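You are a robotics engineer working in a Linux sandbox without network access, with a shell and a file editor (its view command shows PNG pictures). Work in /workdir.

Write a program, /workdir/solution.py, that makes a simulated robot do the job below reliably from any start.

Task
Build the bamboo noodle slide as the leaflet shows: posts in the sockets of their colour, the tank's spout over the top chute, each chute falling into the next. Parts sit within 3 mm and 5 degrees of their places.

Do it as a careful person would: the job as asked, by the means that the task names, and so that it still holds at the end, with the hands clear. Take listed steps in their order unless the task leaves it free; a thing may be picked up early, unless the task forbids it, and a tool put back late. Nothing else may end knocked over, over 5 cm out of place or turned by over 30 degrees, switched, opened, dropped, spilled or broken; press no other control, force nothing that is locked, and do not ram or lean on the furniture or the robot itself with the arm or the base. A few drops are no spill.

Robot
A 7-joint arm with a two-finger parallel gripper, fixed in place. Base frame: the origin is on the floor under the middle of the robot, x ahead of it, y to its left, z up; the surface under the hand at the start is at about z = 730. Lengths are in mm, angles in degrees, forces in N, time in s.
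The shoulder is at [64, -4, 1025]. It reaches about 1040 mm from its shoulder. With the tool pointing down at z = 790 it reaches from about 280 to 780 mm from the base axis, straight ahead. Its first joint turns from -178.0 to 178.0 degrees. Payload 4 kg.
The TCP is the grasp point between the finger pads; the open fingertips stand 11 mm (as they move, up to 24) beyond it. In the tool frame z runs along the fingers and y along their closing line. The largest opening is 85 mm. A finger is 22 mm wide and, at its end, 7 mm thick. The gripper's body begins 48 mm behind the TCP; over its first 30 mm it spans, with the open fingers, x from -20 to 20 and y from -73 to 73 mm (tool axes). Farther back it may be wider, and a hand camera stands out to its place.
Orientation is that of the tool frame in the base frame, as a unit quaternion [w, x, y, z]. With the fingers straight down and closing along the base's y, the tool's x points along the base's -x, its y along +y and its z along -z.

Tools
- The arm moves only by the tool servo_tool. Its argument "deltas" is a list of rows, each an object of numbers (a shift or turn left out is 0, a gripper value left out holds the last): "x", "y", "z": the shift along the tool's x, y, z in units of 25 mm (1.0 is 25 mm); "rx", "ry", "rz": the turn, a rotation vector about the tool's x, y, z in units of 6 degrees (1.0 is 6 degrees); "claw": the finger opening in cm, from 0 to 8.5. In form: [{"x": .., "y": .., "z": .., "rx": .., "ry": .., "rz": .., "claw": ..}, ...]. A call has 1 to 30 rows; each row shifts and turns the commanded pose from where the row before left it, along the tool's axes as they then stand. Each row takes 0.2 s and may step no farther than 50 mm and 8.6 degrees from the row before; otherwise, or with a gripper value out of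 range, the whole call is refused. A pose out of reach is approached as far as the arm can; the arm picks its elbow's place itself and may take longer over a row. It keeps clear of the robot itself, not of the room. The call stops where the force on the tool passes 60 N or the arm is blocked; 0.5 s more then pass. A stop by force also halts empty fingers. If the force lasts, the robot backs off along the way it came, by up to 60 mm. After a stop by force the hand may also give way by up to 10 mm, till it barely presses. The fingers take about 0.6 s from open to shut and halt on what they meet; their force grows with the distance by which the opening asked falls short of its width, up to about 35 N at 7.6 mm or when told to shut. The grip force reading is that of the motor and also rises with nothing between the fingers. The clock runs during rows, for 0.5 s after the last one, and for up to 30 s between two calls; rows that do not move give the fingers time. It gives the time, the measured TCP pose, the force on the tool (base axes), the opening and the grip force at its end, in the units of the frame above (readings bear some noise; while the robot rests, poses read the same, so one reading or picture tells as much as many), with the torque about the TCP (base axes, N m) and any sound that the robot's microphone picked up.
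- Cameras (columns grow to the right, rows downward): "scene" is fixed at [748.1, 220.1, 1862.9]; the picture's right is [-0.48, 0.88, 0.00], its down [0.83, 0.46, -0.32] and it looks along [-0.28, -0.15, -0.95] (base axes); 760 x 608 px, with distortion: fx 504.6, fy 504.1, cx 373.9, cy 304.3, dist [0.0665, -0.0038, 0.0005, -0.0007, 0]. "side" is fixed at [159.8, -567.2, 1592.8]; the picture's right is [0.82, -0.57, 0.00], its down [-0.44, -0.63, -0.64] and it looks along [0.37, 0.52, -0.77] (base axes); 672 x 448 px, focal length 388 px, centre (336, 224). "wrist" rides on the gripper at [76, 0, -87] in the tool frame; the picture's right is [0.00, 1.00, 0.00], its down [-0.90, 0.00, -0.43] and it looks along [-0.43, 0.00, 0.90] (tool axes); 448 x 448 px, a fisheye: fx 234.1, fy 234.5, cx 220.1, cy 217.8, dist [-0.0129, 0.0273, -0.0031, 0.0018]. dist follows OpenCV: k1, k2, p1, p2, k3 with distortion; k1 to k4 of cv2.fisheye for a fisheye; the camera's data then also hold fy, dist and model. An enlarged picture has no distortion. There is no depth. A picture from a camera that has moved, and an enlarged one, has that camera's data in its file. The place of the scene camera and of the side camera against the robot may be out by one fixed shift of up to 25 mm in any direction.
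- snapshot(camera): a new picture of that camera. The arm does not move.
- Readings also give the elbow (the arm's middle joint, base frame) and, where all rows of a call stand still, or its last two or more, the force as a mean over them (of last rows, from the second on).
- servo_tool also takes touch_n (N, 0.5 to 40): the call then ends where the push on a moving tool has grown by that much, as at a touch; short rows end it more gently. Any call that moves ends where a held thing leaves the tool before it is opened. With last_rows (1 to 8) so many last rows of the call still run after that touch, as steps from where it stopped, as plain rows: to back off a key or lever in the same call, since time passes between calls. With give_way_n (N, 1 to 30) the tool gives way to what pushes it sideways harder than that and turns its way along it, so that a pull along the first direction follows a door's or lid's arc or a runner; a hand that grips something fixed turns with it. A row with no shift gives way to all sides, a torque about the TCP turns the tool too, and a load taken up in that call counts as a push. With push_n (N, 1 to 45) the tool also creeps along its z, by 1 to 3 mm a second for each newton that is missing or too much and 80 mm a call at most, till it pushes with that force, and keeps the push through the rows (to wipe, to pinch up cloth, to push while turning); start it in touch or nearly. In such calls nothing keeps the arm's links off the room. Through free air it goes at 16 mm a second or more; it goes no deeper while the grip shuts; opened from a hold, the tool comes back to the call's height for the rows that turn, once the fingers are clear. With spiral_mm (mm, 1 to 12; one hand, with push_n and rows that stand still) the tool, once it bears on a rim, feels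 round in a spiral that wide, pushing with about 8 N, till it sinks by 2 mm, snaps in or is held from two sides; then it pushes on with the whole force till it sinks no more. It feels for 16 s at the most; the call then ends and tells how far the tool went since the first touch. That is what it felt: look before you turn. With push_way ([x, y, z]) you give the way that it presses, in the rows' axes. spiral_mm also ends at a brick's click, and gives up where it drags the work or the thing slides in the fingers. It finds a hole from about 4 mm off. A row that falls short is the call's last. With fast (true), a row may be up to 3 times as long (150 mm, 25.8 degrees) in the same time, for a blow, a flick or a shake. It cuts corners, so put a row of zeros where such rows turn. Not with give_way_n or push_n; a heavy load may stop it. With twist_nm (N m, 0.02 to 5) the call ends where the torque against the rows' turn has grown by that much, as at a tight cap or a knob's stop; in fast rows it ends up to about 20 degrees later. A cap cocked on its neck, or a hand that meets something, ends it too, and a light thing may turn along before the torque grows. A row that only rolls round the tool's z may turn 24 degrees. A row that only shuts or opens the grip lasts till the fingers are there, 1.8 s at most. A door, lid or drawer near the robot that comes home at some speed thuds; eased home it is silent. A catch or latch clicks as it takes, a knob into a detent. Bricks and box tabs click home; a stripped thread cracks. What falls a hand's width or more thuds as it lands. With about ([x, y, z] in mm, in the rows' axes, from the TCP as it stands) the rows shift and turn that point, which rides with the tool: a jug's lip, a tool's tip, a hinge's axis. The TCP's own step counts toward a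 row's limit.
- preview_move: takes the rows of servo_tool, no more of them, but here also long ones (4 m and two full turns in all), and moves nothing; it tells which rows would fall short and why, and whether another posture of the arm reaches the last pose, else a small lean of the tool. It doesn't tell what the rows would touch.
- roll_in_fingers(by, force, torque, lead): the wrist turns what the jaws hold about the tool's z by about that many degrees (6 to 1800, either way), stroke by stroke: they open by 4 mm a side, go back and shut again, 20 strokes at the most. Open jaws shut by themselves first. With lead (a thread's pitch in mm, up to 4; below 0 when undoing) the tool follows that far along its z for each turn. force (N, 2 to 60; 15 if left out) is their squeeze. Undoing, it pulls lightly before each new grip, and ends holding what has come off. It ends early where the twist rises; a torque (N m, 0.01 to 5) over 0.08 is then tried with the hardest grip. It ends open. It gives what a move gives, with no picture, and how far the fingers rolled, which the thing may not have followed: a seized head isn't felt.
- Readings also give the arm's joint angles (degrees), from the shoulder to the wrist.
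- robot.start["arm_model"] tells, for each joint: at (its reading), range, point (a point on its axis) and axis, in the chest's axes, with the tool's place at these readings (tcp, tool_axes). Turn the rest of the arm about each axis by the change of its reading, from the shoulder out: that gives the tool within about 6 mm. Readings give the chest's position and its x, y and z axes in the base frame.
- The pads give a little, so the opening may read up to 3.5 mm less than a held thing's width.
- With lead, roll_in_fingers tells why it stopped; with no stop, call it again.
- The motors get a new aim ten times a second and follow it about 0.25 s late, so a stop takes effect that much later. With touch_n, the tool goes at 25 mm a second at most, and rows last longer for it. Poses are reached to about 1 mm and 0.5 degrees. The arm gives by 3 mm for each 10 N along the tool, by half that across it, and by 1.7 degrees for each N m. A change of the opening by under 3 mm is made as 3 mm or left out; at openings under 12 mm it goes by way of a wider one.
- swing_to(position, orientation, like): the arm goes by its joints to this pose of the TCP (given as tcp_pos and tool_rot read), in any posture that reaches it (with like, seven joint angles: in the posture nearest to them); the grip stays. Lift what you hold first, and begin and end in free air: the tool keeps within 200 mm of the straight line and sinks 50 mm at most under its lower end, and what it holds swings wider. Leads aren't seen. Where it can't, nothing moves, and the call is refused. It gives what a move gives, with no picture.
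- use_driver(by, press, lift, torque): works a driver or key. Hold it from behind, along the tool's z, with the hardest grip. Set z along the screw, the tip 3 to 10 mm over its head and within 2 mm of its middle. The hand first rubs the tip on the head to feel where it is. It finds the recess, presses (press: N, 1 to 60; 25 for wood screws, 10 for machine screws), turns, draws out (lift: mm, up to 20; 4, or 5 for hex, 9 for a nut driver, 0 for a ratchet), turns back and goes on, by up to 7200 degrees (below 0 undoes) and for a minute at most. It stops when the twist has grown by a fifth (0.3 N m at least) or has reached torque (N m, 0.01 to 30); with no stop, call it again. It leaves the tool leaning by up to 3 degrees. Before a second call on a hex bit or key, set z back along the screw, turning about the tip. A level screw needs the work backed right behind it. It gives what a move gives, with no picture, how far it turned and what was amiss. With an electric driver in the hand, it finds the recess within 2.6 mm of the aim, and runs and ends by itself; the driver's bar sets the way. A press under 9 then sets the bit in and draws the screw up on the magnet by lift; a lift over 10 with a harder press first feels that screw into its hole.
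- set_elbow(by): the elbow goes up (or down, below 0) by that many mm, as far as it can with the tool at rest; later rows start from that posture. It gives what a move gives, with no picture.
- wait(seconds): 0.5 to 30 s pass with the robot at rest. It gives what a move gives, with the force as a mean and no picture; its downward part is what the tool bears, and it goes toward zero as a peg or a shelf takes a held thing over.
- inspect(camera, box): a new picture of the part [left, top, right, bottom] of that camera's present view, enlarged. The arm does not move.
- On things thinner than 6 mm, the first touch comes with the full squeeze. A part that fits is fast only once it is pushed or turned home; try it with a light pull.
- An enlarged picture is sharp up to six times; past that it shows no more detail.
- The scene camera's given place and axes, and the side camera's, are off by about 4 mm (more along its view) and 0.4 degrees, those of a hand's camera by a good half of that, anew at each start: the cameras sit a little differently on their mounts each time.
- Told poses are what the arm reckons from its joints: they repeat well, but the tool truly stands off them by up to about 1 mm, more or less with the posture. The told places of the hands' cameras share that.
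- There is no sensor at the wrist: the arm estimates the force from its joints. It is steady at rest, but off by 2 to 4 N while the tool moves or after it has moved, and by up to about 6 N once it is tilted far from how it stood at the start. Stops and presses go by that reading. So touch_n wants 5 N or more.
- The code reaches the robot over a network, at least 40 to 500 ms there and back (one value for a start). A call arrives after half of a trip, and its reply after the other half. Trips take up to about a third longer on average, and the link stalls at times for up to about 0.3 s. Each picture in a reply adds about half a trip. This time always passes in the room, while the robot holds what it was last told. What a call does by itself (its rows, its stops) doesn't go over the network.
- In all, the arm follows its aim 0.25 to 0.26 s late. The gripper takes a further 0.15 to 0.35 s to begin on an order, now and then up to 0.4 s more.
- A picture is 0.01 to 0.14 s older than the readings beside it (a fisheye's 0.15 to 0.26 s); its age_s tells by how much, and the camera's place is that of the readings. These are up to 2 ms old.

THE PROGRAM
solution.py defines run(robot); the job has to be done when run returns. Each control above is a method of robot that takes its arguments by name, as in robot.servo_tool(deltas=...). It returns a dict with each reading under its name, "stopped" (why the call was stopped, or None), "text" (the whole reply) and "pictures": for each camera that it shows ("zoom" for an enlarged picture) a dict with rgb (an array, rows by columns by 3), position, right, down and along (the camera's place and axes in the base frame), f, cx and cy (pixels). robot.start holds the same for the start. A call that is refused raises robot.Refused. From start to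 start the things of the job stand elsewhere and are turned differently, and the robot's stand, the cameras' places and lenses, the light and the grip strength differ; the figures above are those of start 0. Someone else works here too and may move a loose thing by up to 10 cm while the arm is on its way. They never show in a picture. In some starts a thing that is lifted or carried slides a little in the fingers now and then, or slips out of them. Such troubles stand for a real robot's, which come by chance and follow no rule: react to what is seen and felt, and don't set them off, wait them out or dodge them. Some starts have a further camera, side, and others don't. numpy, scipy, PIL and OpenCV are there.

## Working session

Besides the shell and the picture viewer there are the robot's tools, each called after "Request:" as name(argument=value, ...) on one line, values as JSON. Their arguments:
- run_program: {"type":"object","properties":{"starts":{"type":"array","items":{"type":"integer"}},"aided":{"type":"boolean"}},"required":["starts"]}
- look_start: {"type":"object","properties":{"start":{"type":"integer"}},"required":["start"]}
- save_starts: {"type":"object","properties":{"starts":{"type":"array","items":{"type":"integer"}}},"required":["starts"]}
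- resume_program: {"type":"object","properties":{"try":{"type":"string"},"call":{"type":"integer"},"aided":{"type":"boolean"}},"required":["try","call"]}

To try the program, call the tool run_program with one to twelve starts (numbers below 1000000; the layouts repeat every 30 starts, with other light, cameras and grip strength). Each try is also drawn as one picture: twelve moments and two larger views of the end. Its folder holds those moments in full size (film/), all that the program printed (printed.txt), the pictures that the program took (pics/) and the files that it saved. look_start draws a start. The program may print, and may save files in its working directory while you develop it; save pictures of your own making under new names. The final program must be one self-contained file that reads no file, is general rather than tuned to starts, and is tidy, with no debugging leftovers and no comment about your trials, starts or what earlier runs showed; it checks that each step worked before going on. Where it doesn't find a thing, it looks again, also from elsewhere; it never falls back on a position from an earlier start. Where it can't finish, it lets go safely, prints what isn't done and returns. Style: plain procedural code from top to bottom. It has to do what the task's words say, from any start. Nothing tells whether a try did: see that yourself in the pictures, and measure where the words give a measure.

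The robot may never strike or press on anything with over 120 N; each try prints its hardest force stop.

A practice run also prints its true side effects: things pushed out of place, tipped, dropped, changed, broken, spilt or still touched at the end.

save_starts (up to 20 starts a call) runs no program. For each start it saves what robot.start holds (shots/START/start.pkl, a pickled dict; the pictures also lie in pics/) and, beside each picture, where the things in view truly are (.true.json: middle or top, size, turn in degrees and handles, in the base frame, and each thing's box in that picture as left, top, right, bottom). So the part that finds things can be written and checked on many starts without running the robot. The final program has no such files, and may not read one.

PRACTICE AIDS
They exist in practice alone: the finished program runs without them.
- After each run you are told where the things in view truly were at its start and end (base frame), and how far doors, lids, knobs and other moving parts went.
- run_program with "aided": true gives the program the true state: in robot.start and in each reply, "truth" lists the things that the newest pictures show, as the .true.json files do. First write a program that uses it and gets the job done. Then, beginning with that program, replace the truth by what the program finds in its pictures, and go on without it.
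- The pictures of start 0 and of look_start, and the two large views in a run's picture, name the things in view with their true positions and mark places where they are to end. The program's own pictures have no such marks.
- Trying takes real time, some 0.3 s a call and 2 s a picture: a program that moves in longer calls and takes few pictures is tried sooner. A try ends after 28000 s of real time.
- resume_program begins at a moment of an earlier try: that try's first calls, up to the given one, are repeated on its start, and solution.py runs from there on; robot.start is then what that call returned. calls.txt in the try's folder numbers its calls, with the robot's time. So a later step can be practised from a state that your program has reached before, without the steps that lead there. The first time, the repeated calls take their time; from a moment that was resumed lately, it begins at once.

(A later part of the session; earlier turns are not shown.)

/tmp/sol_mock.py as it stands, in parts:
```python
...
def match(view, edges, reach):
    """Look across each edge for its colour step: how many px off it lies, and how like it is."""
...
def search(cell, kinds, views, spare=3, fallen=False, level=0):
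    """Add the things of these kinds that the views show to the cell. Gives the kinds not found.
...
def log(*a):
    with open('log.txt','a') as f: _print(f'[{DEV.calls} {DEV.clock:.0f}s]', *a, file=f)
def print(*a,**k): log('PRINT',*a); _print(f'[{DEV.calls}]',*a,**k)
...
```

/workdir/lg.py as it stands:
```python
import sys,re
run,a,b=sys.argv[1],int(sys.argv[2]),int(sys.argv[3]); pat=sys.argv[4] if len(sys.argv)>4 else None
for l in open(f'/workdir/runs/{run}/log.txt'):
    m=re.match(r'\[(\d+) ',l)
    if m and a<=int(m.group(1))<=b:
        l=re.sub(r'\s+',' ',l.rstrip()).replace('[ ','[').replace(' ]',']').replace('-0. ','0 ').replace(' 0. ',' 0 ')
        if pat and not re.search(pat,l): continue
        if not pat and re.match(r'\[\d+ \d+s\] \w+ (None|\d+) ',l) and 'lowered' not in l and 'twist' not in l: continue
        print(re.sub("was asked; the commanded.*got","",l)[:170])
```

Request:
run_program(starts=[14,15,16,17,18,19,4,5])

```text
start 14: the program ran to its end; ended at 3625 s after 1891 calls; force stops 0; side effects: somen post0 on the floor; somen tank on the floor; picture: runs/020_start14/film.png
truly, at the start (base frame, mm): noodle slide board middle [468.0, 130.0, 752.0], turned -90.0 degrees; short bamboo post middle [290.0, 175.0, 758.0], turned 83.0 degrees; short bamboo post middle [357.0, 538.0, 758.0], turned 48.0 degrees; medium bamboo post middle [295.0, 468.0, 784.0], turned -144.0 degrees; medium bamboo post middle [341.0, 334.0, 784.0], turned -88.0 degrees; long bamboo post middle [640.0, 296.0, 808.0], turned 138.0 degrees; long bamboo post middle [509.0, 584.0, 808.0], turned -82.0 degrees; tank bamboo post middle [720.0, 358.0, 836.0], turned 105.0 degrees; bamboo chute middle [471.0, 425.0, 758.0], turned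 -92.0 degrees; bamboo chute middle [548.0, 434.0, 758.0], turned -88.0 degrees; bamboo chute middle [616.0, 497.0, 758.0], turned -90.0 degrees; bamboo water tank middle [373.0, -284.0, 760.0], turned -129.0 degrees; tank lid middle [480.0, -259.0, 744.0], turned 107.0 degrees; catch tub middle [349.0, -124.0, 751.0], turned 90.0 degrees; bamboo sieve middle [498.0, -147.0, 746.0], turned -88.0 degrees; dipping cup middle [567.0, -392.0, 754.0], turned 1.0 degrees
truly, at the end (base frame, mm): noodle slide board middle [468.0, 130.0, 752.0], turned -90.0 degrees; short bamboo post middle [875.0, 304.0, 15.0], turned -112.0 degrees; short bamboo post middle [388.0, 28.0, 778.0], turned -10.0 degrees; medium bamboo post middle [443.0, 5.0, 803.0], turned 154.0 degrees; medium bamboo post middle [543.0, 4.0, 803.0], turned -138.0 degrees; long bamboo post middle [566.0, 165.0, 828.0], turned 172.0 degrees; long bamboo post middle [566.0, 65.0, 828.0], turned 162.0 degrees; tank bamboo post middle [566.0, 257.0, 856.0], turned 108.0 degrees; bamboo chute middle [494.0, 5.0, 873.0], turned 180.0 degrees; bamboo chute middle [567.0, 116.0, 923.0], turned -90.0 degrees; bamboo chute middle [616.0, 497.0, 758.0], turned -90.0 degrees; bamboo water tank middle [180.0, 211.0, 21.0], turned -32.0 degrees; tank lid middle [480.0, -259.0, 744.0], turned 107.0 degrees; catch tub middle [393.0, 209.0, 771.0], turned -138.0 degrees; bamboo sieve middle [394.0, 209.0, 781.0], turned -29.0 degrees; dipping cup middle [480.0, 89.0, 774.0], turned 81.0 degrees
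[135] Looking again, since the tub isn't where it was.
[182] DROP tub
[190] Looking again, since the tub has slipped out.
[278] DROP sieve
[285] Looking again, since the sieve has slipped out.
[405] DROP red
[411] Looking again, since the red has slipped out.
[476] Looking again, since no red is to be seen.
[540] Looking again, since no red is to be seen.
[604] Looking again, since no red is to be seen.
[669] Looking again, since no red is to be seen.
[669] Not done: red (step 6), chute (step 7), yellow (step 8), yellow (step 9), chute (step 10), white (step 11), blue (step 12), blue (step 13), chute (step 14), tank (step 15), lid (step 16), flag (step 17)
[823] DROP chute
[830] Looking again, since the chute has slipped out.
[945] DROP white
[953] Looking again, since the white has slipped out.
[1207] DROP tank
[1215] Looking again, since the tank has slipped out.
[1330] Looking again, since the tank has slipped out.
[1397] Looking again, since no tank is to be seen.
[1462] Looking again, since no tank is to be seen.
[1526] Looking again, since no tank is to be seen.
[1591] Looking again, since no tank is to be seen.
[1591] Not done: tank (step 15), lid (step 16), flag (step 17)
[1670] DROP flag
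[1677] Looking again, since the flag has slipped out.
[1891] The noodle slide is built.

start 15: the program ran to its end; ended at 2690 s after 1440 calls; force stops 0; side effects: none; picture: runs/020_start15/film.png
truly, at the start (base frame, mm): noodle slide board middle [515.0, -13.0, 752.0], turned -85.0 degrees; short bamboo post middle [448.0, 346.0, 758.0], turned 10.0 degrees; short bamboo post middle [539.0, 446.0, 758.0], turned -127.0 degrees; medium bamboo post middle [377.0, 316.0, 784.0], turned -146.0 degrees; medium bamboo post middle [427.0, 246.0, 784.0], turned 162.0 degrees; long bamboo post middle [342.0, 386.0, 808.0], turned -106.0 degrees; long bamboo post middle [464.0, 495.0, 808.0], turned 114.0 degrees; tank bamboo post middle [415.0, 419.0, 836.0], turned 81.0 degrees; bamboo chute middle [516.0, 286.0, 758.0], turned -92.0 degrees; bamboo chute middle [606.0, 319.0, 758.0], turned -93.0 degrees; bamboo chute middle [882.0, 111.0, 758.0], turned 131.0 degrees; bamboo water tank middle [389.0, -512.0, 760.0], turned 61.0 degrees; tank lid middle [541.0, -538.0, 744.0], turned -116.0 degrees; catch tub middle [428.0, -302.0, 751.0], turned -15.0 degrees; bamboo sieve middle [577.0, -313.0, 746.0], turned -91.0 degrees; dipping cup middle [636.0, -422.0, 754.0], turned -99.0 degrees
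truly, at the end (base frame, mm): noodle slide board middle [515.0, -13.0, 752.0], turned -85.0 degrees; short bamboo post middle [445.0, -122.0, 778.0], turned 16.0 degrees; short bamboo post middle [504.0, 426.0, 745.0], turned -68.0 degrees; medium bamboo post middle [501.0, -140.0, 803.0], turned -144.0 degrees; medium bamboo post middle [600.0, -132.0, 803.0], turned 124.0 degrees; long bamboo post middle [619.0, -70.0, 828.0], turned -173.0 degrees; long bamboo post middle [610.0, 30.0, 828.0], turned 92.0 degrees; tank bamboo post middle [602.0, 121.0, 856.0], turned 53.0 degrees; bamboo chute middle [614.0, -19.0, 923.0], turned -85.0 degrees; bamboo chute middle [552.0, -136.0, 873.0], turned -175.0 degrees; bamboo chute middle [882.0, 111.0, 758.0], turned 131.0 degrees; bamboo water tank middle [603.0, 105.0, 980.0], turned -85.0 degrees; tank lid middle [602.0, 122.0, 1017.0], turned -68.0 degrees; catch tub middle [434.0, 59.0, 771.0], turned 38.0 degrees; bamboo sieve middle [435.0, 59.0, 781.0], turned -27.0 degrees; dipping cup middle [536.0, 34.0, 774.0], turned -174.0 degrees
[69] DROP cup
[77] Looking again, since the cup has slipped out.
[161] DROP cup
[169] Looking again, since the cup has slipped out.
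[357] DROP red
[365] Looking again, since the red has slipped out.
[450] DROP red
[458] Looking again, since the red has slipped out.
[499] Looking again, since the red can't be taken to its place from where it was.
[541] Looking again, since the red can't be taken to its place from where it was.
[575] Looking again, since there is no clear way for the arm.
[607] Looking again, since there is no clear way for the arm.
[639] Looking again, since there is no clear way for the arm.
[671] Looking again, since there is no clear way for the arm.
[671] Not done: red (step 6), chute (step 7), yellow (step 8), yellow (step 9), chute (step 10), white (step 11), blue (step 12), blue (step 13), chute (step 14), tank (step 15), lid (step 16), flag (step 17)
[861] DROP blue
[868] Looking again, since the blue has slipped out.
[1021] DROP chute
[1028] Looking again, since the chute has slipped out.
[1111] DROP tank
[1119] Looking again, since the tank has slipped out.
[1239] DROP flag
[1247] Looking again, since the flag has slipped out.
[1440] The noodle slide is built.

start 16: the program ran to its end; ended at 4733 s after 2120 calls; force stops 0; side effects: somen cup0 broken; somen tank was dropped, not set down; somen post6 was dropped, not set down; somen chute low was dropped, not set down; somen chute mid was dropped, not set down; picture: runs/020_start16/film.png
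truly, at the start (base frame, mm): noodle slide board middle [523.0, 94.0, 752.0], turned -88.0 degrees; short bamboo post middle [392.0, 517.0, 758.0], turned 74.0 degrees; short bamboo post middle [343.0, 39.0, 758.0], turned 144.0 degrees; medium bamboo post middle [370.0, 589.0, 784.0], turned -156.0 degrees; medium bamboo post middle [408.0, 406.0, 784.0], turned 173.0 degrees; long bamboo post middle [437.0, 455.0, 808.0], turned 177.0 degrees; long bamboo post middle [502.0, 619.0, 808.0], turned -49.0 degrees; tank bamboo post middle [348.0, 237.0, 836.0], turned -6.0 degrees; bamboo chute middle [512.0, 382.0, 758.0], turned -85.0 degrees; bamboo chute middle [597.0, 384.0, 758.0], turned -91.0 degrees; bamboo chute middle [776.0, 269.0, 758.0], turned -109.0 degrees; bamboo water tank middle [395.0, -311.0, 760.0], turned 111.0 degrees; tank lid middle [570.0, -333.0, 744.0], turned 169.0 degrees; catch tub middle [425.0, -173.0, 751.0], turned 170.0 degrees; bamboo sieve middle [567.0, -168.0, 746.0], turned -84.0 degrees; dipping cup middle [426.0, -452.0, 754.0], turned 8.0 degrees
truly, at the end (base frame, mm): noodle slide board middle [523.0, 94.0, 752.0], turned -88.0 degrees; short bamboo post middle [447.0, -11.0, 778.0], turned -10.0 degrees; short bamboo post middle [443.0, 89.0, 778.0], turned 71.0 degrees; medium bamboo post middle [503.0, -32.0, 804.0], turned -133.0 degrees; medium bamboo post middle [602.0, -29.0, 804.0], turned -95.0 degrees; long bamboo post middle [620.0, 133.0, 828.0], turned 157.0 degrees; long bamboo post middle [623.0, 33.0, 828.0], turned -105.0 degrees; tank bamboo post middle [617.0, 225.0, 856.0], turned 21.0 degrees; bamboo chute middle [622.0, 84.0, 923.0], turned -88.0 degrees; bamboo chute middle [543.0, 409.0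, 750.0], turned -91.0 degrees; bamboo chute middle [446.0, 38.0, 823.0], turned 92.0 degrees; bamboo water tank middle [617.0, 208.0, 980.0], turned -88.0 degrees; tank lid middle [616.0, 225.0, 1017.0], turned 113.0 degrees; catch tub middle [446.0, 170.0, 771.0], turned -161.0 degrees; bamboo sieve middle [448.0, 170.0, 781.0], turned -37.0 degrees; dipping cup middle [3065.0, 3056.0, -60018.0], turned -100.0 degrees
[68] DROP cup
[76] Looking again, since the cup has slipped out.
[175] Looking again, since no cup is to be seen.
[240] Looking again, since no cup is to be seen.
[305] Looking again, since no cup is to be seen.
[369] Looking again, since no cup is to be seen.
[369] Not done: cup (step 2), tub (step 3), sieve (step 4), red (step 5), red (step 6), chute (step 7), yellow (step 8), yellow (step 9), chute (step 10), white (step 11), blue (step 12), blue (step 13), chute (step 14), tank (step 15), lid (step 16), flag (step 17)
[589] DROP chute
[597] Looking again, since the chute has slipped out.
[715] DROP yellow
[723] Looking again, since the yellow has slipped out.
[909] DROP chute
[916] Looking again, since the chute has slipped out.
[982] Looking again, since there is no clear way for the arm.
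[1049] Looking again, since there is no clear way for the arm.
[1114] Looking again, since there is no clear way for the arm.
[1179] Looking again, since there is no clear way for the arm.
[1179] Not done: chute (step 10), white (step 11), blue (step 12), blue (step 13), chute (step 14), tank (step 15), lid (step 16), flag (step 17)
[1259] DROP white
[1265] Looking again, since the white has slipped out.
[1538] DROP tank
[1546] Looking again, since the tank has slipped out.
[1696] DROP lid
[1704] Looking again, since the lid has slipped out.
[1818] DROP flag
[1825] Looking again, since the flag has slipped out.
[1939] Looking again, since the grip on the flag is wrong.
[2120] The noodle slide is built.

start 17: the program ran to its end; ended at 4041 s after 2201 calls; force stops 0; side effects: somen post6 on the floor; picture: runs/020_start17/film.png
truly, at the start (base frame, mm): noodle slide board middle [526.0, -17.0, 752.0], turned -91.0 degrees; short bamboo post middle [426.0, 207.0, 758.0], turned -40.0 degrees; short bamboo post middle [709.0, 119.0, 758.0], turned -40.0 degrees; medium bamboo post middle [423.0, 466.0, 784.0], turned -123.0 degrees; medium bamboo post middle [363.0, 449.0, 784.0], turned 52.0 degrees; long bamboo post middle [450.0, 289.0, 808.0], turned -118.0 degrees; long bamboo post middle [347.0, 195.0, 808.0], turned 131.0 degrees; tank bamboo post middle [411.0, 358.0, 836.0], turned 53.0 degrees; bamboo chute middle [516.0, 271.0, 758.0], turned -88.0 degrees; bamboo chute middle [623.0, 403.0, 758.0], turned -98.0 degrees; bamboo chute middle [812.0, 214.0, 758.0], turned -2.0 degrees; bamboo water tank middle [380.0, -435.0, 760.0], turned 78.0 degrees; tank lid middle [547.0, -428.0, 744.0], turned 7.0 degrees; catch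 tub middle [390.0, -293.0, 751.0], turned 157.0 degrees; bamboo sieve middle [570.0, -299.0, 746.0], turned -84.0 degrees; dipping cup middle [480.0, -546.0, 754.0], turned -77.0 degrees
truly, at the end (base frame, mm): noodle slide board middle [526.0, -17.0, 752.0], turned -91.0 degrees; short bamboo post middle [446.0, -18.0, 778.0], turned -37.0 degrees; short bamboo post middle [444.0, -118.0, 778.0], turned -71.0 degrees; medium bamboo post middle [499.0, -142.0, 803.0], turned -174.0 degrees; medium bamboo post middle [599.0, -144.0, 803.0], turned -27.0 degrees; long bamboo post middle [625.0, 16.0, 828.0], turned -157.0 degrees; long bamboo post middle [623.0, -84.0, 828.0], turned 1.0 degrees; tank bamboo post middle [155.0, 330.0, 15.0], turned -51.0 degrees; bamboo chute middle [550.0, -143.0, 873.0], turned 179.0 degrees; bamboo chute middle [445.0, -70.0, 823.0], turned 89.0 degrees; bamboo chute middle [624.0, -33.0, 923.0], turned -91.0 degrees; bamboo water tank middle [380.0, -435.0, 760.0], turned 78.0 degrees; tank lid middle [547.0, -428.0, 744.0], turned 7.0 degrees; catch tub middle [452.0, 62.0, 771.0], turned -157.0 degrees; bamboo sieve middle [609.0, -211.0, 765.0], turned 52.0 degrees; dipping cup middle [550.0, 27.0, 774.0], turned -32.0 degrees
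[141] DROP tub
[148] Looking again, since the tub has slipped out.
[230] Looking again, since the sieve has slipped out.
[279] DROP sieve
[287] Looking again, since the sieve has slipped out.
[352] Looking again, since no sieve is to be seen.
[416] Looking again, since no sieve is to be seen.
[448] Looking again, since the sieve can't be taken to its place from where it was.
[511] Looking again, since no sieve is to be seen.
[575] Looking again, since no sieve is to be seen.
[575] Not done: sieve (step 4), red (step 5), red (step 6), chute (step 7), yellow (step 8), yellow (step 9), chute (step 10), white (step 11), blue (step 12), blue (step 13), chute (step 14), tank (step 15), lid (step 16), flag (step 17)
[817] Looking again, since the yellow doesn't go in.
[936] Looking again, since the yellow doesn't go in.
[1051] Looking again, since the yellow doesn't go in.
[1162] DROP yellow
[1169] Looking again, since the yellow has slipped out.
[1321] DROP white
[1327] Looking again, since the white has slipped out.
[1392] Looking again, since no white is to be seen.
[1456] Looking again, since no white is to be seen.
[1520] Looking again, since no white is to be seen.
[1585] Looking again, since no white is to be seen.
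[1585] Not done: white (step 11), blue (step 12), blue (step 13), chute (step 14), tank (step 15), lid (step 16), flag (step 17)
[1736] DROP chute
[1743] Looking again, since the chute has slipped out.
[1865] Looking again, since the chute has slid in the fingers.
[2012] DROP flag
[2019] Looking again, since the flag has slipped out.
[2201] The noodle slide is built.

start 18: the program ran to its end; ended at 2443 s after 1251 calls; force stops 0; side effects: somen post5 on the floor; picture: runs/020_start18/film.png
truly, at the start (base frame, mm): noodle slide board middle [482.0, 178.0, 752.0], turned -92.0 degrees; short bamboo post middle [441.0, 438.0, 758.0], turned -111.0 degrees; short bamboo post middle [322.0, 419.0, 758.0], turned 168.0 degrees; medium bamboo post middle [464.0, 640.0, 784.0], turned -5.0 degrees; medium bamboo post middle [342.0, 672.0, 784.0], turned 126.0 degrees; long bamboo post middle [443.0, 557.0, 808.0], turned 134.0 degrees; long bamboo post middle [314.0, 597.0, 808.0], turned -30.0 degrees; tank bamboo post middle [555.0, 638.0, 836.0], turned -133.0 degrees; bamboo chute middle [523.0, 476.0, 758.0], turned 81.0 degrees; bamboo chute middle [758.0, 206.0, 758.0], turned 48.0 degrees; bamboo chute middle [748.0, 388.0, 758.0], turned 161.0 degrees; bamboo water tank middle [481.0, -367.0, 760.0], turned 150.0 degrees; tank lid middle [620.0, -301.0, 744.0], turned 167.0 degrees; catch tub middle [362.0, -82.0, 751.0], turned -137.0 degrees; bamboo sieve middle [519.0, -83.0, 746.0], turned -95.0 degrees; dipping cup middle [453.0, -209.0, 754.0], turned -2.0 degrees
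truly, at the end (base frame, mm): noodle slide board middle [482.0, 178.0, 752.0], turned -92.0 degrees; short bamboo post middle [402.0, 179.0, 778.0], turned -68.0 degrees; short bamboo post middle [399.0, 79.0, 778.0], turned 118.0 degrees; medium bamboo post middle [409.0, 707.0, 745.0], turned 40.0 degrees; medium bamboo post middle [553.0, 50.0, 804.0], turned -174.0 degrees; long bamboo post middle [581.0, 210.0, 828.0], turned 130.0 degrees; long bamboo post middle [71.0, 643.0, 15.0], turned -102.0 degrees; tank bamboo post middle [584.0, 301.0, 856.0], turned -152.0 degrees; bamboo chute middle [432.0, 485.0, 748.0], turned 28.0 degrees; bamboo chute middle [819.0, 185.0, 758.0], turned 60.0 degrees; bamboo chute middle [401.0, 128.0, 823.0], turned 88.0 degrees; bamboo water tank middle [480.0, -369.0, 760.0], turned 149.0 degrees; tank lid middle [620.0, -301.0, 744.0], turned 167.0 degrees; catch tub middle [409.0, 260.0, 771.0], turned -7.0 degrees; bamboo sieve middle [409.0, 259.0, 781.0], turned 11.0 degrees; dipping cup middle [508.0, 222.0, 774.0], turned 56.0 degrees
3), chute (step 14), tank (step 15), lid (step 16), flag (step 17)
[992] Looking again, since no blue is to be seen.
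[1057] Looking again, since no blue is to be seen.
[1121] Looking again, since no blue is to be seen.
[1186] Looking again, since no blue is to be seen.
[1186] Not done: blue (step 13), chute (step 14), tank (step 15), lid (step 16), flag (step 17)
solution.py:1519: RuntimeWarning: invalid value encountered in arccos
  log('take',job.part.kind,job.part.pose[:3,3],'cost',round(job.cost,1),'tilt',round(np.degrees(np.arccos(-job.take[2,2]))),'joints',joints_at(job.take).round(0),'goal',job.goal[:3,3],'w',round(job.grasp.width,1))
Traceback (most recent call last):
  File "solution.py", line 1541, in run
    try: _run(_Robot(robot))
         ~~~~^^^^^^^^^^^^^^^
  File "solution.py", line 1438, in run
    build(cell, True)
    ~~~~~^^^^^^^^^^^^
  File "solution.py", line 1572, in build
    _build(cell, unsure)
    ~~~~~~^^^^^^^^^^^^^^
  File "solution.py", line 1460, in build
    give_up(cell)
    ~~~~~~~^^^^^^
  File "solution.py", line 1570, in giving
    if open_steps(cell): _build(cell, True)
                         ~~~~~~^^^^^^^^^^^^
  File "solution.py", line 1460, in build
    give_up(cell)
    ~~~~~~~^^^^^^
  File "solution.py", line 1570, in giving
    if open_steps(cell): _build(cell, True)
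                         ~~~~~~^^^^^^^^^^^^
  File "solution.py", line 1460, in build
    give_up(cell)
    ~~~~~~~^^^^^^
  File "solution.py", line 1570, in giving
    if open_steps(cell): _build(cell, True)
                         ~~~~~~^^^^^^^^^^^^
  File "solution.py", line 1453, in build
    do_step(cell, open_steps(cell)[0])
    ~~~~~~~^^^^^^^^^^^^^^^^^^^^^^^^^^^
  File "solution.py", line 1500, in g
    try: r=f(*a, **k)
           ~^^^^^^^^^
  File "solution.py", line 1413, in do_step
    take(cell, job)
    ~~~~^^^^^^^^^^^
  File "solution.py", line 1551, in dropping
    _take(cell, job)
    ~~~~~^^^^^^^^^^^
  File "solution.py", line 1498, in g
    x=before(*a, **k) if before else None
      ~~~~~~^^^^^^^^^
  File "solution.py", line 1519, in _before_take
    log('take',job.part.kind,job.part.pose[:3,3],'cost',round(job.cost,1),'tilt',round(np.degrees(np.arccos(-job.take[2,2]))),'joints',joints_at(job.take).round(0),'goal',job.goal[:3,3],'w',round(job.grasp.width,1))
                                                                                 ~~~~~^^^^^^^^^^^^^^^^^^^^^^^^^^^^^^^^^^^^^^^
ValueError: cannot convert float NaN to integer

start 19: the program ran to its end; ended at 2442 s after 1438 calls; force stops 0; side effects: none; picture: runs/020_start19/film.png
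truly, at the start (base frame, mm): noodle slide board middle [548.0, 99.0, 752.0], turned -94.0 degrees; short bamboo post middle [385.0, 542.0, 758.0], turned 148.0 degrees; short bamboo post middle [428.0, 330.0, 758.0], turned -3.0 degrees; medium bamboo post middle [455.0, 448.0, 784.0], turned 50.0 degrees; medium bamboo post middle [600.0, 548.0, 784.0], turned 92.0 degrees; long bamboo post middle [368.0, 332.0, 808.0], turned 128.0 degrees; long bamboo post middle [749.0, 140.0, 808.0], turned 111.0 degrees; tank bamboo post middle [715.0, 343.0, 836.0], turned 74.0 degrees; bamboo chute middle [530.0, 415.0, 758.0], turned -95.0 degrees; bamboo chute middle [616.0, 393.0, 758.0], turned -87.0 degrees; bamboo chute middle [891.0, 323.0, 758.0], turned 7.0 degrees; bamboo water tank middle [440.0, -477.0, 760.0], turned -107.0 degrees; tank lid middle [682.0, -336.0, 744.0], turned 67.0 degrees; catch tub middle [415.0, -186.0, 751.0], turned -135.0 degrees; bamboo sieve middle [573.0, -197.0, 746.0], turned -94.0 degrees; dipping cup middle [576.0, -351.0, 754.0], turned 42.0 degrees
truly, at the end (base frame, mm): noodle slide board middle [548.0, 99.0, 752.0], turned -94.0 degrees; short bamboo post middle [463.0, 2.0, 778.0], turned 84.0 degrees; short bamboo post middle [468.0, 101.0, 778.0], turned 7.0 degrees; medium bamboo post middle [615.0, -31.0, 803.0], turned 3.0 degrees; medium bamboo post middle [516.0, -25.0, 803.0], turned 25.0 degrees; long bamboo post middle [648.0, 127.0, 828.0], turned 127.0 degrees; long bamboo post middle [642.0, 27.0, 828.0], turned -61.0 degrees; tank bamboo post middle [654.0, 219.0, 856.0], turned 30.0 degrees; bamboo chute middle [567.0, -28.0, 873.0], turned 177.0 degrees; bamboo chute middle [645.0, 78.0, 923.0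], turned -94.0 degrees; bamboo chute middle [466.0, 50.0, 823.0], turned 87.0 degrees; bamboo water tank middle [654.0, 203.0, 980.0], turned -90.0 degrees; tank lid middle [654.0, 219.0, 1017.0], turned 126.0 degrees; catch tub middle [478.0, 183.0, 771.0], turned -91.0 degrees; bamboo sieve middle [478.0, 183.0, 781.0], turned -57.0 degrees; dipping cup middle [558.0, 58.0, 774.0], turned 106.0 degrees
[102] DROP cup
[109] Looking again, since the cup has slipped out.
[229] DROP sieve
[236] Looking again, since the sieve has slipped out.
[392] DROP chute
[400] Looking again, since the chute has slipped out.
[522] DROP yellow
[529] Looking again, since the yellow has slipped out.
[750] DROP white
[757] Looking again, since the white has slipped out.
[910] DROP blue
[917] Looking again, since the blue has slipped out.
[1002] DROP chute
[1008] Looking again, since the chute has slipped out.
[1093] DROP tank
[1101] Looking again, since the tank has slipped out.
[1253] DROP flag
[1260] Looking again, since the flag has slipped out.
[1438] The noodle slide is built.

start 4: the program ran to its end; ended at 4101 s after 2006 calls; force stops 0; side effects: none; picture: runs/020_start4/film.png
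truly, at the start (base frame, mm): noodle slide board middle [496.0, 94.0, 752.0], turned -92.0 degrees; short bamboo post middle [303.0, 129.0, 758.0], turned 44.0 degrees; short bamboo post middle [344.0, 406.0, 758.0], turned 11.0 degrees; medium bamboo post middle [630.0, 556.0, 784.0], turned -112.0 degrees; medium bamboo post middle [426.0, 576.0, 784.0], turned 129.0 degrees; long bamboo post middle [354.0, 328.0, 808.0], turned -100.0 degrees; long bamboo post middle [361.0, 630.0, 808.0], turned 20.0 degrees; tank bamboo post middle [304.0, 264.0, 836.0], turned 158.0 degrees; bamboo chute middle [444.0, 404.0, 758.0], turned -78.0 degrees; bamboo chute middle [539.0, 398.0, 758.0], turned -96.0 degrees; bamboo chute middle [796.0, 368.0, 758.0], turned -164.0 degrees; bamboo water tank middle [326.0, -340.0, 760.0], turned 101.0 degrees; tank lid middle [640.0, -443.0, 744.0], turned 10.0 degrees; catch tub middle [351.0, -190.0, 751.0], turned 179.0 degrees; bamboo sieve middle [514.0, -177.0, 746.0], turned -99.0 degrees; dipping cup middle [512.0, -302.0, 754.0], turned -111.0 degrees
truly, at the end (base frame, mm): noodle slide board middle [496.0, 93.0, 752.0], turned -92.0 degrees; short bamboo post middle [169.0, 159.0, 61.0], turned -173.0 degrees; short bamboo post middle [411.0, -6.0, 778.0], turned -51.0 degrees; medium bamboo post middle [565.0, -34.0, 803.0], turned 52.0 degrees; medium bamboo post middle [466.0, -30.0, 803.0], turned 117.0 degrees; long bamboo post middle [595.0, 125.0, 828.0], turned -115.0 degrees; long bamboo post middle [591.0, 25.0, 828.0], turned -57.0 degrees; tank bamboo post middle [598.0, 217.0, 856.0], turned 147.0 degrees; bamboo chute middle [594.0, 76.0, 923.0], turned -92.0 degrees; bamboo chute middle [516.0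, -32.0, 873.0], turned 178.0 degrees; bamboo chute middle [796.0, 368.0, 758.0], turned -164.0 degrees; bamboo water tank middle [598.0, 200.0, 980.0], turned -92.0 degrees; tank lid middle [719.0, -428.0, 746.0], turned -166.0 degrees; catch tub middle [424.0, 175.0, 771.0], turned -91.0 degrees; bamboo sieve middle [416.0, -274.0, 746.0], turned 6.0 degrees; dipping cup middle [521.0, 138.0, 774.0], turned -62.0 degrees
[104] DROP cup
[111] Looking again, since the cup has slipped out.
[231] DROP sieve
[238] Looking again, since the sieve has slipped out.
[282] Looking again, since the hand met something at the sieve.
[325] Looking again, since the hand met something at the sieve.
[368] Looking again, since the hand met something at the sieve.
[411] Looking again, since the hand met something at the sieve.
[412] Not done: sieve (step 4), red (step 5), red (step 6), chute (step 7), yellow (step 8), yellow (step 9), chute (step 10), white (step 11), blue (step 12), blue (step 13), chute (step 14), tank (step 15), lid (step 16), flag (step 17)
[496] DROP red
[502] Looking again, since the red has slipped out.
[568] Looking again, since no red is to be seen.
[633] Looking again, since no red is to be seen.
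[698] Looking again, since no red is to be seen.
[762] Looking again, since no red is to be seen.
[762] Not done: red (step 6), chute (step 7), yellow (step 8), yellow (step 9), chute (step 10), white (step 11), blue (step 12), blue (step 13), chute (step 14), tank (step 15), lid (step 16), flag (step 17)
[843] DROP yellow
[851] Looking again, since the yellow has slipped out.
[968] DROP yellow
[976] Looking again, since the yellow has slipped out.
[1236] DROP chute
[1243] Looking again, since the chute has slipped out.
[1397] DROP lid
[1404] Looking again, since the lid has slipped out.
[1482] Looking again, since the grip on the lid is wrong.
[1560] Looking again, since the grip on the lid is wrong.
[1639] Looking again, since the grip on the lid is wrong.
[1717] Looking again, since the grip on the lid is wrong.
[1718] Not done: lid (step 16), flag (step 17)
[1799] DROP flag
[1806] Looking again, since the flag has slipped out.
[2006] The noodle slide is built.

start 5: the program ran to its end; ended at 2844 s after 1501 calls; force stops 0; side effects: none; picture: runs/020_start5/film.png
truly, at the start (base frame, mm): noodle slide board middle [558.0, 106.0, 752.0], turned -89.0 degrees; short bamboo post middle [384.0, 216.0, 758.0], turned 171.0 degrees; short bamboo post middle [414.0, 340.0, 758.0], turned -57.0 degrees; medium bamboo post middle [436.0, 397.0, 784.0], turned -84.0 degrees; medium bamboo post middle [680.0, 569.0, 784.0], turned -173.0 degrees; long bamboo post middle [422.0, 472.0, 808.0], turned -9.0 degrees; long bamboo post middle [498.0, 416.0, 808.0], turned -78.0 degrees; tank bamboo post middle [510.0, 330.0, 836.0], turned 101.0 degrees; bamboo chute middle [573.0, 396.0, 758.0], turned -90.0 degrees; bamboo chute middle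 [650.0, 396.0, 758.0], turned -90.0 degrees; bamboo chute middle [902.0, 288.0, 758.0], turned -2.0 degrees; bamboo water tank middle [409.0, -341.0, 760.0], turned 79.0 degrees; tank lid middle [499.0, -437.0, 744.0], turned -55.0 degrees; catch tub middle [458.0, -166.0, 751.0], turned -90.0 degrees; bamboo sieve middle [590.0, -159.0, 746.0], turned -111.0 degrees; dipping cup middle [666.0, -327.0, 754.0], turned 87.0 degrees
truly, at the end (base frame, mm): noodle slide board middle [558.0, 106.0, 752.0], turned -89.0 degrees; short bamboo post middle [480.0, 2.0, 778.0], turned 170.0 degrees; short bamboo post middle [479.0, 102.0, 778.0], turned 108.0 degrees; medium bamboo post middle [637.0, -17.0, 803.0], turned 111.0 degrees; medium bamboo post middle [537.0, -20.0, 804.0], turned -29.0 degrees; long bamboo post middle [658.0, 44.0, 828.0], turned -57.0 degrees; long bamboo post middle [655.0, 144.0, 828.0], turned -87.0 degrees; tank bamboo post middle [653.0, 236.0, 856.0], turned 75.0 degrees; bamboo chute middle [674.0, 459.0, 750.0], turned -54.0 degrees; bamboo chute middle [479.0, 50.0, 823.0], turned 91.0 degrees; bamboo chute middle [656.0, 95.0, 923.0], turned -89.0 degrees; bamboo water tank middle [653.0, 219.0, 980.0], turned -89.0 degrees; tank lid middle [654.0, 236.0, 1017.0], turned 3.0 degrees; catch tub middle [482.0, 184.0, 771.0], turned -31.0 degrees; bamboo sieve middle [562.0, -298.0, 746.0], turned 47.0 degrees; dipping cup middle [571.0, 66.0, 774.0], turned -164.0 degrees
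[70] DROP cup
[78] Looking again, since the cup has slipped out.
[161] DROP cup
[168] Looking again, since the cup has slipped out.
[250] DROP tub
[257] Looking again, since the tub has slipped out.
[339] Looking again, since the sieve has slipped out.
[388] DROP sieve
[395] Looking again, since the sieve has slipped out.
[439] Looking again, since the hand met something at the sieve.
[483] Looking again, since the hand met something at the sieve.
[527] Looking again, since the hand met something at the sieve.
[571] Looking again, since the hand met something at the sieve.
[572] Not done: sieve (step 4), red (step 5), red (step 6), chute (step 7), yellow (step 8), yellow (step 9), chute (step 10), white (step 11), blue (step 12), blue (step 13), chute (step 14), tank (step 15), lid (step 16), flag (step 17)
[656] DROP red
[663] Looking again, since the red has slipped out.
[892] DROP chute
[899] Looking again, since the chute has slipped out.
[940] Looking again, since the chute can't be taken to its place from where it was.
[982] Looking again, since the chute can't be taken to its place from where it was.
[1024] Looking again, since the chute can't be taken to its place from where it was.
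[1066] Looking again, since the chute can't be taken to its place from where it was.
[1067] Not done: chute (step 10), white (step 11), blue (step 12), blue (step 13), chute (step 14), tank (step 15), lid (step 16), flag (step 17)
[1294] DROP lid
[1302] Looking again, since the lid has slipped out.
[1501] The noodle slide is built.
```

```bash
cd /workdir; python - <<'E'
import re,glob
for s in 14,15,16,17,18,19,4,5:
    L=open(f'runs/020_start{s}/log.txt').read().splitlines(); out=[]
    for i,l in enumerate(L):
        m=re.match(r'\[(\d+) \d+s\] DROP (\w+) (\d+) \[(.*)\]',l)
        if not m: continue
        k=m.group(2); xy=[float(x) for x in m.group(4).split()][:2]
        # first take/skip after
        res='?'; n=0
        for l2 in L[i+1:]:
            if 'SKIP' in l2: res='FAIL'; break
            if re.search(r'\] DROP',l2): res='ok'; break
            if 'is built' in l2: res='ok'; break
        j=next((j for j in range(i,len(L)) if 'mount' in L[j]),None); found=[]
        for l2 in L[j+1:j+22]:
            m2=re.match(r'\[\d+ \d+s\]\s+(\w+) None ([\d.]+) \[(.*)\] (-?\d+) (-?[\d.]+)',l2)
            if m2 and m2.group(1)==k:
                p=[float(x) for x in m2.group(3).split()]; found.append((round(((p[0]-xy[0])**2+(p[1]-xy[1])**2)**.5),float(m2.group(5)),float(m2.group(2))))
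        out.append(f"{m.group(1)}:{k} h{m.group(3)} {res} {[f for f in found if f[1]<0.99] or min(found,default=None)}")
    print(s,' | '.join(out))
E
```

```text
14 182:tub h45 ok (51, 1.0, 0.78) | 278:sieve h68 ok (13, 1.0, 0.73) | 405:red h185 FAIL None | 823:chute h96 ok (2, 1.0, 0.78) | 945:white h42 ok [(33, 0.0, 0.67)] | 1207:tank h62 FAIL [(95, -0.0, 0.65)] | 1670:flag h54 ok [(53, -0.0, 0.88)]
15 69:cup h154 ok (5, 1.0, 0.66) | 161:cup h128 ok [(149, 0.13, 0.75)] | 357:red h125 ok [(28, -0.0, 0.87)] | 450:red h182 FAIL [(161, -0.0, 0.83)] | 861:blue h127 ok [(59, -0.0, 0.79)] | 1021:chute h108 ok (27, 1.0, 0.91) | 1111:tank h41 ok (32, 1.0, 0.81) | 1239:flag h95 ok [(63, -0.0, 0.88)]
16 68:cup h105 FAIL (245, 1.0, 0.43) | 589:chute h172 ok [(35, 0.12, 0.58)] | 715:yellow h125 ok [(37, -0.0, 0.65)] | 909:chute h129 FAIL [(100, 0.12, 0.65)] | 1259:white h177 ok [(75, -0.0, 0.6)] | 1538:tank h184 ok [(35, -0.0, 0.64)] | 1696:lid h182 ok (29, 1.0, 0.77) | 1818:flag h70 ok [(63, -0.0, 0.81)]
17 141:tub h114 ok (44, 1.0, 0.78) | 279:sieve h145 FAIL None | 1162:yellow h125 ok [(21, 0.0, 0.72)] | 1321:white h184 FAIL None | 1736:chute h150 ok [(151, -0.99, 0.68)] | 2012:flag h141 ok [(61, -0.0, 0.89)]
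18 104:cup h160 FAIL [(102, -1.0, 0.6)] | 321:tub h81 ok (34, 1.0, 0.78) | 522:chute h176 ok [(87, -0.99, 0.8)] | 757:yellow h55 FAIL [(32, -0.0, 0.82)]
19 102:cup h181 ok (4, 1.0, 0.53) | 229:sieve h92 ok (10, 1.0, 0.81) | 392:chute h75 ok [(23, 0.12, 0.65)] | 522:yellow h85 ok [(19, 0.0, 0.77)] | 750:white h160 ok [(169, -0.18, 0.64)] | 910:blue h83 ok (11, 1.0, 0.75) | 1002:chute h83 ok (42, 1.0, 0.89) | 1093:tank h45 ok [(51, -0.0, 0.65)] | 1253:flag h105 ok [(50, -0.0, 0.89)]
4 104:cup h61 ok (2, 1.0, 0.45) | 231:sieve h155 FAIL (99, 1.0, 0.56) | 496:red h181 FAIL None | 843:yellow h50 ok [(37, -0.0, 0.65)] | 968:yellow h81 ok [(92, -0.0, 0.66)] | 1236:chute h136 ok (38, 1.0, 0.63) | 1397:lid h175 FAIL [(61, 0.81, 0.52)] | 1799:flag h166 ok [(59, -0.0, 0.79)]
5 70:cup h107 ok [(23, 0.13, 0.71)] | 161:cup h147 ok (25, 1.0, 0.57) | 250:tub h56 ok (41, 1.0, 0.77) | 388:sieve h127 FAIL (90, 1.0, 0.65) | 656:red h130 ok [(36, -0.0, 0.8)] | 892:chute h144 FAIL [(93, 0.12, 0.58)] | 1294:lid h158 ok (37, 1.0, 0.84)
```

```bash
cd /workdir; python lg.py 020_start17 740 820 | cut -c1-150 | grep -v "fit [a-z]* 0\.[5-9].* 0 0"; echo; for a in "17 230" "5 339" "14 1330"; do set -- $a; python lg.py 020_start$1 $(($2-20)) $2 "take|gripped|slip|stop"; awk -v c=$2 '$1>c-8 && $1<=c && $2!="inspect"' runs/020_start$1/trace.txt | cut -c1-70; done
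```

```text
[742 1276s] lowered -1.48 off [0.07 0.75 1.5 -0.46 -0.51 0.24] force [-3. -0.8 6.9] j3 2.7
[746 1281s] fits chute 0.84 n254 d [1.97 -0.31 0.5 -0.24 0.04 0.13] at [444.18 -68.89 794.27]
[746 1281s] misfit 0.46 [-0.25 -0.87 -0.99 0.48 -0.27 -0.16]
[746 1281s] ==== STEP 7 yellow real 1919
[746 1281s] planned in 0.4
[746 1281s] take yellow [422.52 464.67 730.] cost 0.4 tilt 0 joints [52. 51. 72. 0 57. 5.] goal [597.59 -145.2 750.01] w 30
[759 1301s] gripped 30.0 off [-0.53 -0.32 -0.1 0.05 -0.1 -0.42] j3 -1.3
[762 1304s] fits yellow 0.58 n148 d [-0.02 0.39 0.65 -0.5 -0.16 0.04] at [422.45 466.41 765.55]
[762 1304s] slip 0.9 0.58 [0.55 -0.44 1.02 -0.38 -0.23] 30.0
[767 1312s] fits yellow 0.45 n150 d [0.18 -0.45 -0.04 -0.23 0.03 -0.02] at [538.35 -191.02 961.81]
[767 1312s] slip 0.4 0.45 [0.51 0.26 1.29 -0.4 -0.2] 30.0
[772 1324s] fits yellow 0.46 n149 d [-0.25 -0.25 -0.03 -0.16 0.18 0.01] at [538.4 -191.23 802.98]
[772 1324s] slip 0.2 0.46 [0.47 0.2 1.18 -0.39 -0.33] 30.0
[774 1331s] fit board 0.25 n191 d [0.39 1.4 0.11 0 0 0.02] at [524.87 -17.68 730.12]
[778 1338s] stop servo_tool stopped in row 9: the force on the tool changed [1.2, -2.0, -0.9] [598.1, -142.7, 855.8]
[779 1348s] stop servo_tool stopped in row 3: it sank and bears again, or is [0.6, -0.5, 1.0] [595.0, -137.7, 850.6]
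[779 1348s] SPIRAL clock: 1347.9 | tcp_pos: [595.0, -137.7, 850.6] [0.6, -0.5, 1.0] [595.0, -137.7, 850.6]
[780 1349s] lowered 17.96 off [-3.14 -4.93 -17.96 0.1 -0.72 0.17] force [0.8 -0.5 0.6] j3 1.0
[784 1353s] fits yellow 0.49 n145 d [-0.47 -0.49 -0.08 0.27 1.14 0.04] at [537.16 -190.43 801.61]
[784 1353s] slip 1.2 0.49 [0.39 0.57 1.47 -0.36 -1.51] 30.0
[786 1361s] fit board 0.40 n182 d [0.47 1.08 0.12 0 0 0.08] at [524.95 -18. 730.13]
[790 1369s] stop servo_tool stopped in row 9: the force on the tool changed [0.7, -1.0, 0.2] [596.9, -142.8, 855.6]
[791 1380s] stop servo_tool stopped in row 3: it sank and bears again, or is [0.3, -0.5, -0.5] [595.5, -136.6, 850.1]
[791 1380s] SPIRAL clock: 1380.0 | tcp_pos: [595.5, -136.6, 850.1] [0.3, -0.5, -0.5] [595.5, -136.6, 850.1]
[792 1381s] lowered 17.39 off [-2.59 -5.89 -17.46 0.16 -0.03 -0.14] force [0.4 -0.6 -0.9] j3 1.2
[796 1385s] fits yellow 0.48 n147 d [-0.67 -0.17 0.28 0.33 1.36 0.04] at [537.26 -189.87 802.62]
[796 1385s] slip 1.4 0.48 [0.66 0.32 1.59 -0.32 -2.9] 30.0
[798 1392s] fit board 0.38 n172 d [0.35 1.48 0.16 0 0 0.08] at [524.83 -17.6 730.17]
[802 1399s] stop servo_tool stopped in row 9: the force on the tool changed [1.4, -0.3, 0.9] [596.8, -142.6, 855.3]
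[803 1411s] stop servo_tool stopped in row 3: it sank and bears again, or is [0.2, -0.4, -0.4] [594.9, -137.1, 849.7]
[803 1411s] SPIRAL clock: 1410.6 | tcp_pos: [594.9, -137.1, 849.7] [0.2, -0.4, -0.4] [594.9, -137.1, 849.7]
[804 1412s] lowered 17.27 off [-2.24 -5.26 -17.4 0.35 -0.06 0.07] force [0.4 -0.5 -0.7] j3 1.3
[808 1416s] fits yellow 0.48 n145 d [-0.31 -0.24 -0.01 0.16 0.75 0.04] at [537.4 -190.67 801.64]
[808 1416s] slip 0.8 0.48 [0.64 0.29 1.75 -0.29 -3.67] 30.0
[810 1423s] fit board 0.37 n157 d [0.46 1.27 0.07 0 0 0.12] at [524.95 -17.81 730.08]
[814 1430s] stop servo_tool stopped in row 10: the force on the tool changed [0.1, 0.0, 1.1] [597.3, -142.5, 854.4]
[815 1437s] stop servo_tool stopped in row 3: it sank and bears again, or is [0.8, -0.4, 0.7] [595.4, -138.0, 849.3]
[815 1437s] SPIRAL clock: 1436.7 | tcp_pos: [595.4, -138.0, 849.3] [0.8, -0.4, 0.7] [595.4, -138.0, 849.3]
[816 1438s] lowered 16.96 off [-1.04 -4.54 -17.06 0.78 -0.2 0.1] force [1.2 -0.4 -0.1] j3 1.2
[817 1440s] PRINT Looking again, since the yellow doesn't go in.
[817 1440s] PUT ASIDE

[215 390s] take sieve [568.24 -300.43 730.] cost 1.9 tilt 0 joints [-35. 53. 72. 0 54. 5.] goal [450.75 61.11 764.] w 10
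[228 410s] gripped 10.8 off [0.19 0.12 -0.9 -0.14 -0.08 0.42] j3 0.8
[229 412s] stop servo_tool stopped in row 4: the held thing left the tool; [0.6, -0.3, -2.4] [546.0, -339.0, 816.1]
[230 413s] PRINT Looking again, since the sieve has slipped out.
224 servo_tool [546.3, -339.0, 811.5] [0.7, -1.2, -1.9] 22.7 0.1 [-35.
225 wait [546.2, -339.0, 811.5] [0.7, -1.2, -1.9] 22.7 0.2 [-35.0, 51.
226 servo_tool [546.7, -338.6, 780.6] [0.6, -1.2, -1.0] 22.7 0.0 [-34.
227 servo_tool [546.3, -339.4, 782.5] [-0.1, -1.1, 1.2] 10.8 17.5 [-34
228 servo_tool [546.4, -339.5, 782.4] [0.1, -1.2, 1.7] 10.8 33.9 [-34.
229 servo_tool [546.0, -339.0, 816.1] [0.6, -0.3, -2.4] 0.0 27.0 [-34.
230 wait [546.2, -339.1, 816.5] [0.3, -0.2, -2.1] 0.0 26.6 [-34.7, 50.
[324 631s] take sieve [590.07 -157.18 730.] cost 2.1 tilt 0 joints [-12. 49. 82. 0 49. -4.] goal [480.87 184.72 764.] w 10
[337 653s] gripped 13.2 off [0.46 0.27 0.1 -0.05 -0.34 0.02] j3 0.7
[338 655s] stop servo_tool stopped in row 4: the held thing left the tool; [-0.2, 0.3, -0.9] [603.6, -113.9, 816.4]
[339 656s] PRINT Looking again, since the sieve has slipped out.
333 servo_tool [602.9, -113.6, 811.5] [0.5, 0.1, 0.0] 22.8 0.1 [-11.5,
334 wait [603.0, -113.6, 812.0] [0.6, 0.1, 0.0] 22.8 0.1 [-11.5, 46.5,
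335 servo_tool [603.4, -114.1, 780.7] [0.0, -0.5, 0.8] 22.8 0.1 [-11.8
336 servo_tool [603.3, -114.2, 781.2] [0.2, -0.7, 0.9] 13.2 16.4 [-11.
337 servo_tool [603.4, -114.2, 781.4] [0.4, -0.7, 0.9] 13.2 27.8 [-11.
338 servo_tool [603.6, -113.9, 816.4] [-0.2, 0.3, -0.9] 0.0 0.1 [-11.6
339 wait [603.6, -113.8, 816.4] [-0.2, 0.2, -1.0] 0.0 0.1 [-11.6, 46.5
[1313 2477s] take tank [342.65 414.36 730.] cost 1.0 tilt 0 joints [56. 45. 94. 0 41. 17.] goal [565.19 257.39 950.03] w 54
[1325 2494s] gripped 52.4 off [0.16 0.2 -0.1 -0.02 -0.16 -0.] j3 -2.2
[1328 2496s] slip 1.8 0.47 [-1.38 -1.19 -0.42 -0.12 -0.3] 52.4
[1329 2505s] stop servo_tool stopped in row 6: the held thing left the tool; [0.0, -2.4, 1.5] [345.1, 413.6, 996.4]
[1330 2506s] PRINT Looking again, since the tank has slipped out.
1323 wait [345.0, 413.6, 806.0] [-1.3, -1.1, 1.6] 66.8 0.1 [53.9, 42.0
1324 servo_tool [345.6, 413.7, 775.7] [-1.2, -1.5, 1.9] 66.8 0.0 [53.9
1325 servo_tool [345.6, 413.7, 776.1] [-1.0, -1.1, 2.0] 52.4 23.7 [53.
1326 servo_tool [346.0, 413.9, 811.4] [-1.1, -2.3, 0.4] 52.4 23.7 [53.
1327 wait [345.9, 413.8, 810.9] [-1.1, -2.3, 0.4] 52.4 23.8 [53.6, 41.
1329 servo_tool [345.1, 413.6, 996.4] [0.0, -2.4, 1.5] 0.0 10.8 [53.9,
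1330 wait [345.1, 413.5, 996.4] [-0.1, -2.8, 1.3] 0.0 17.8 [53.9, 28.6
```

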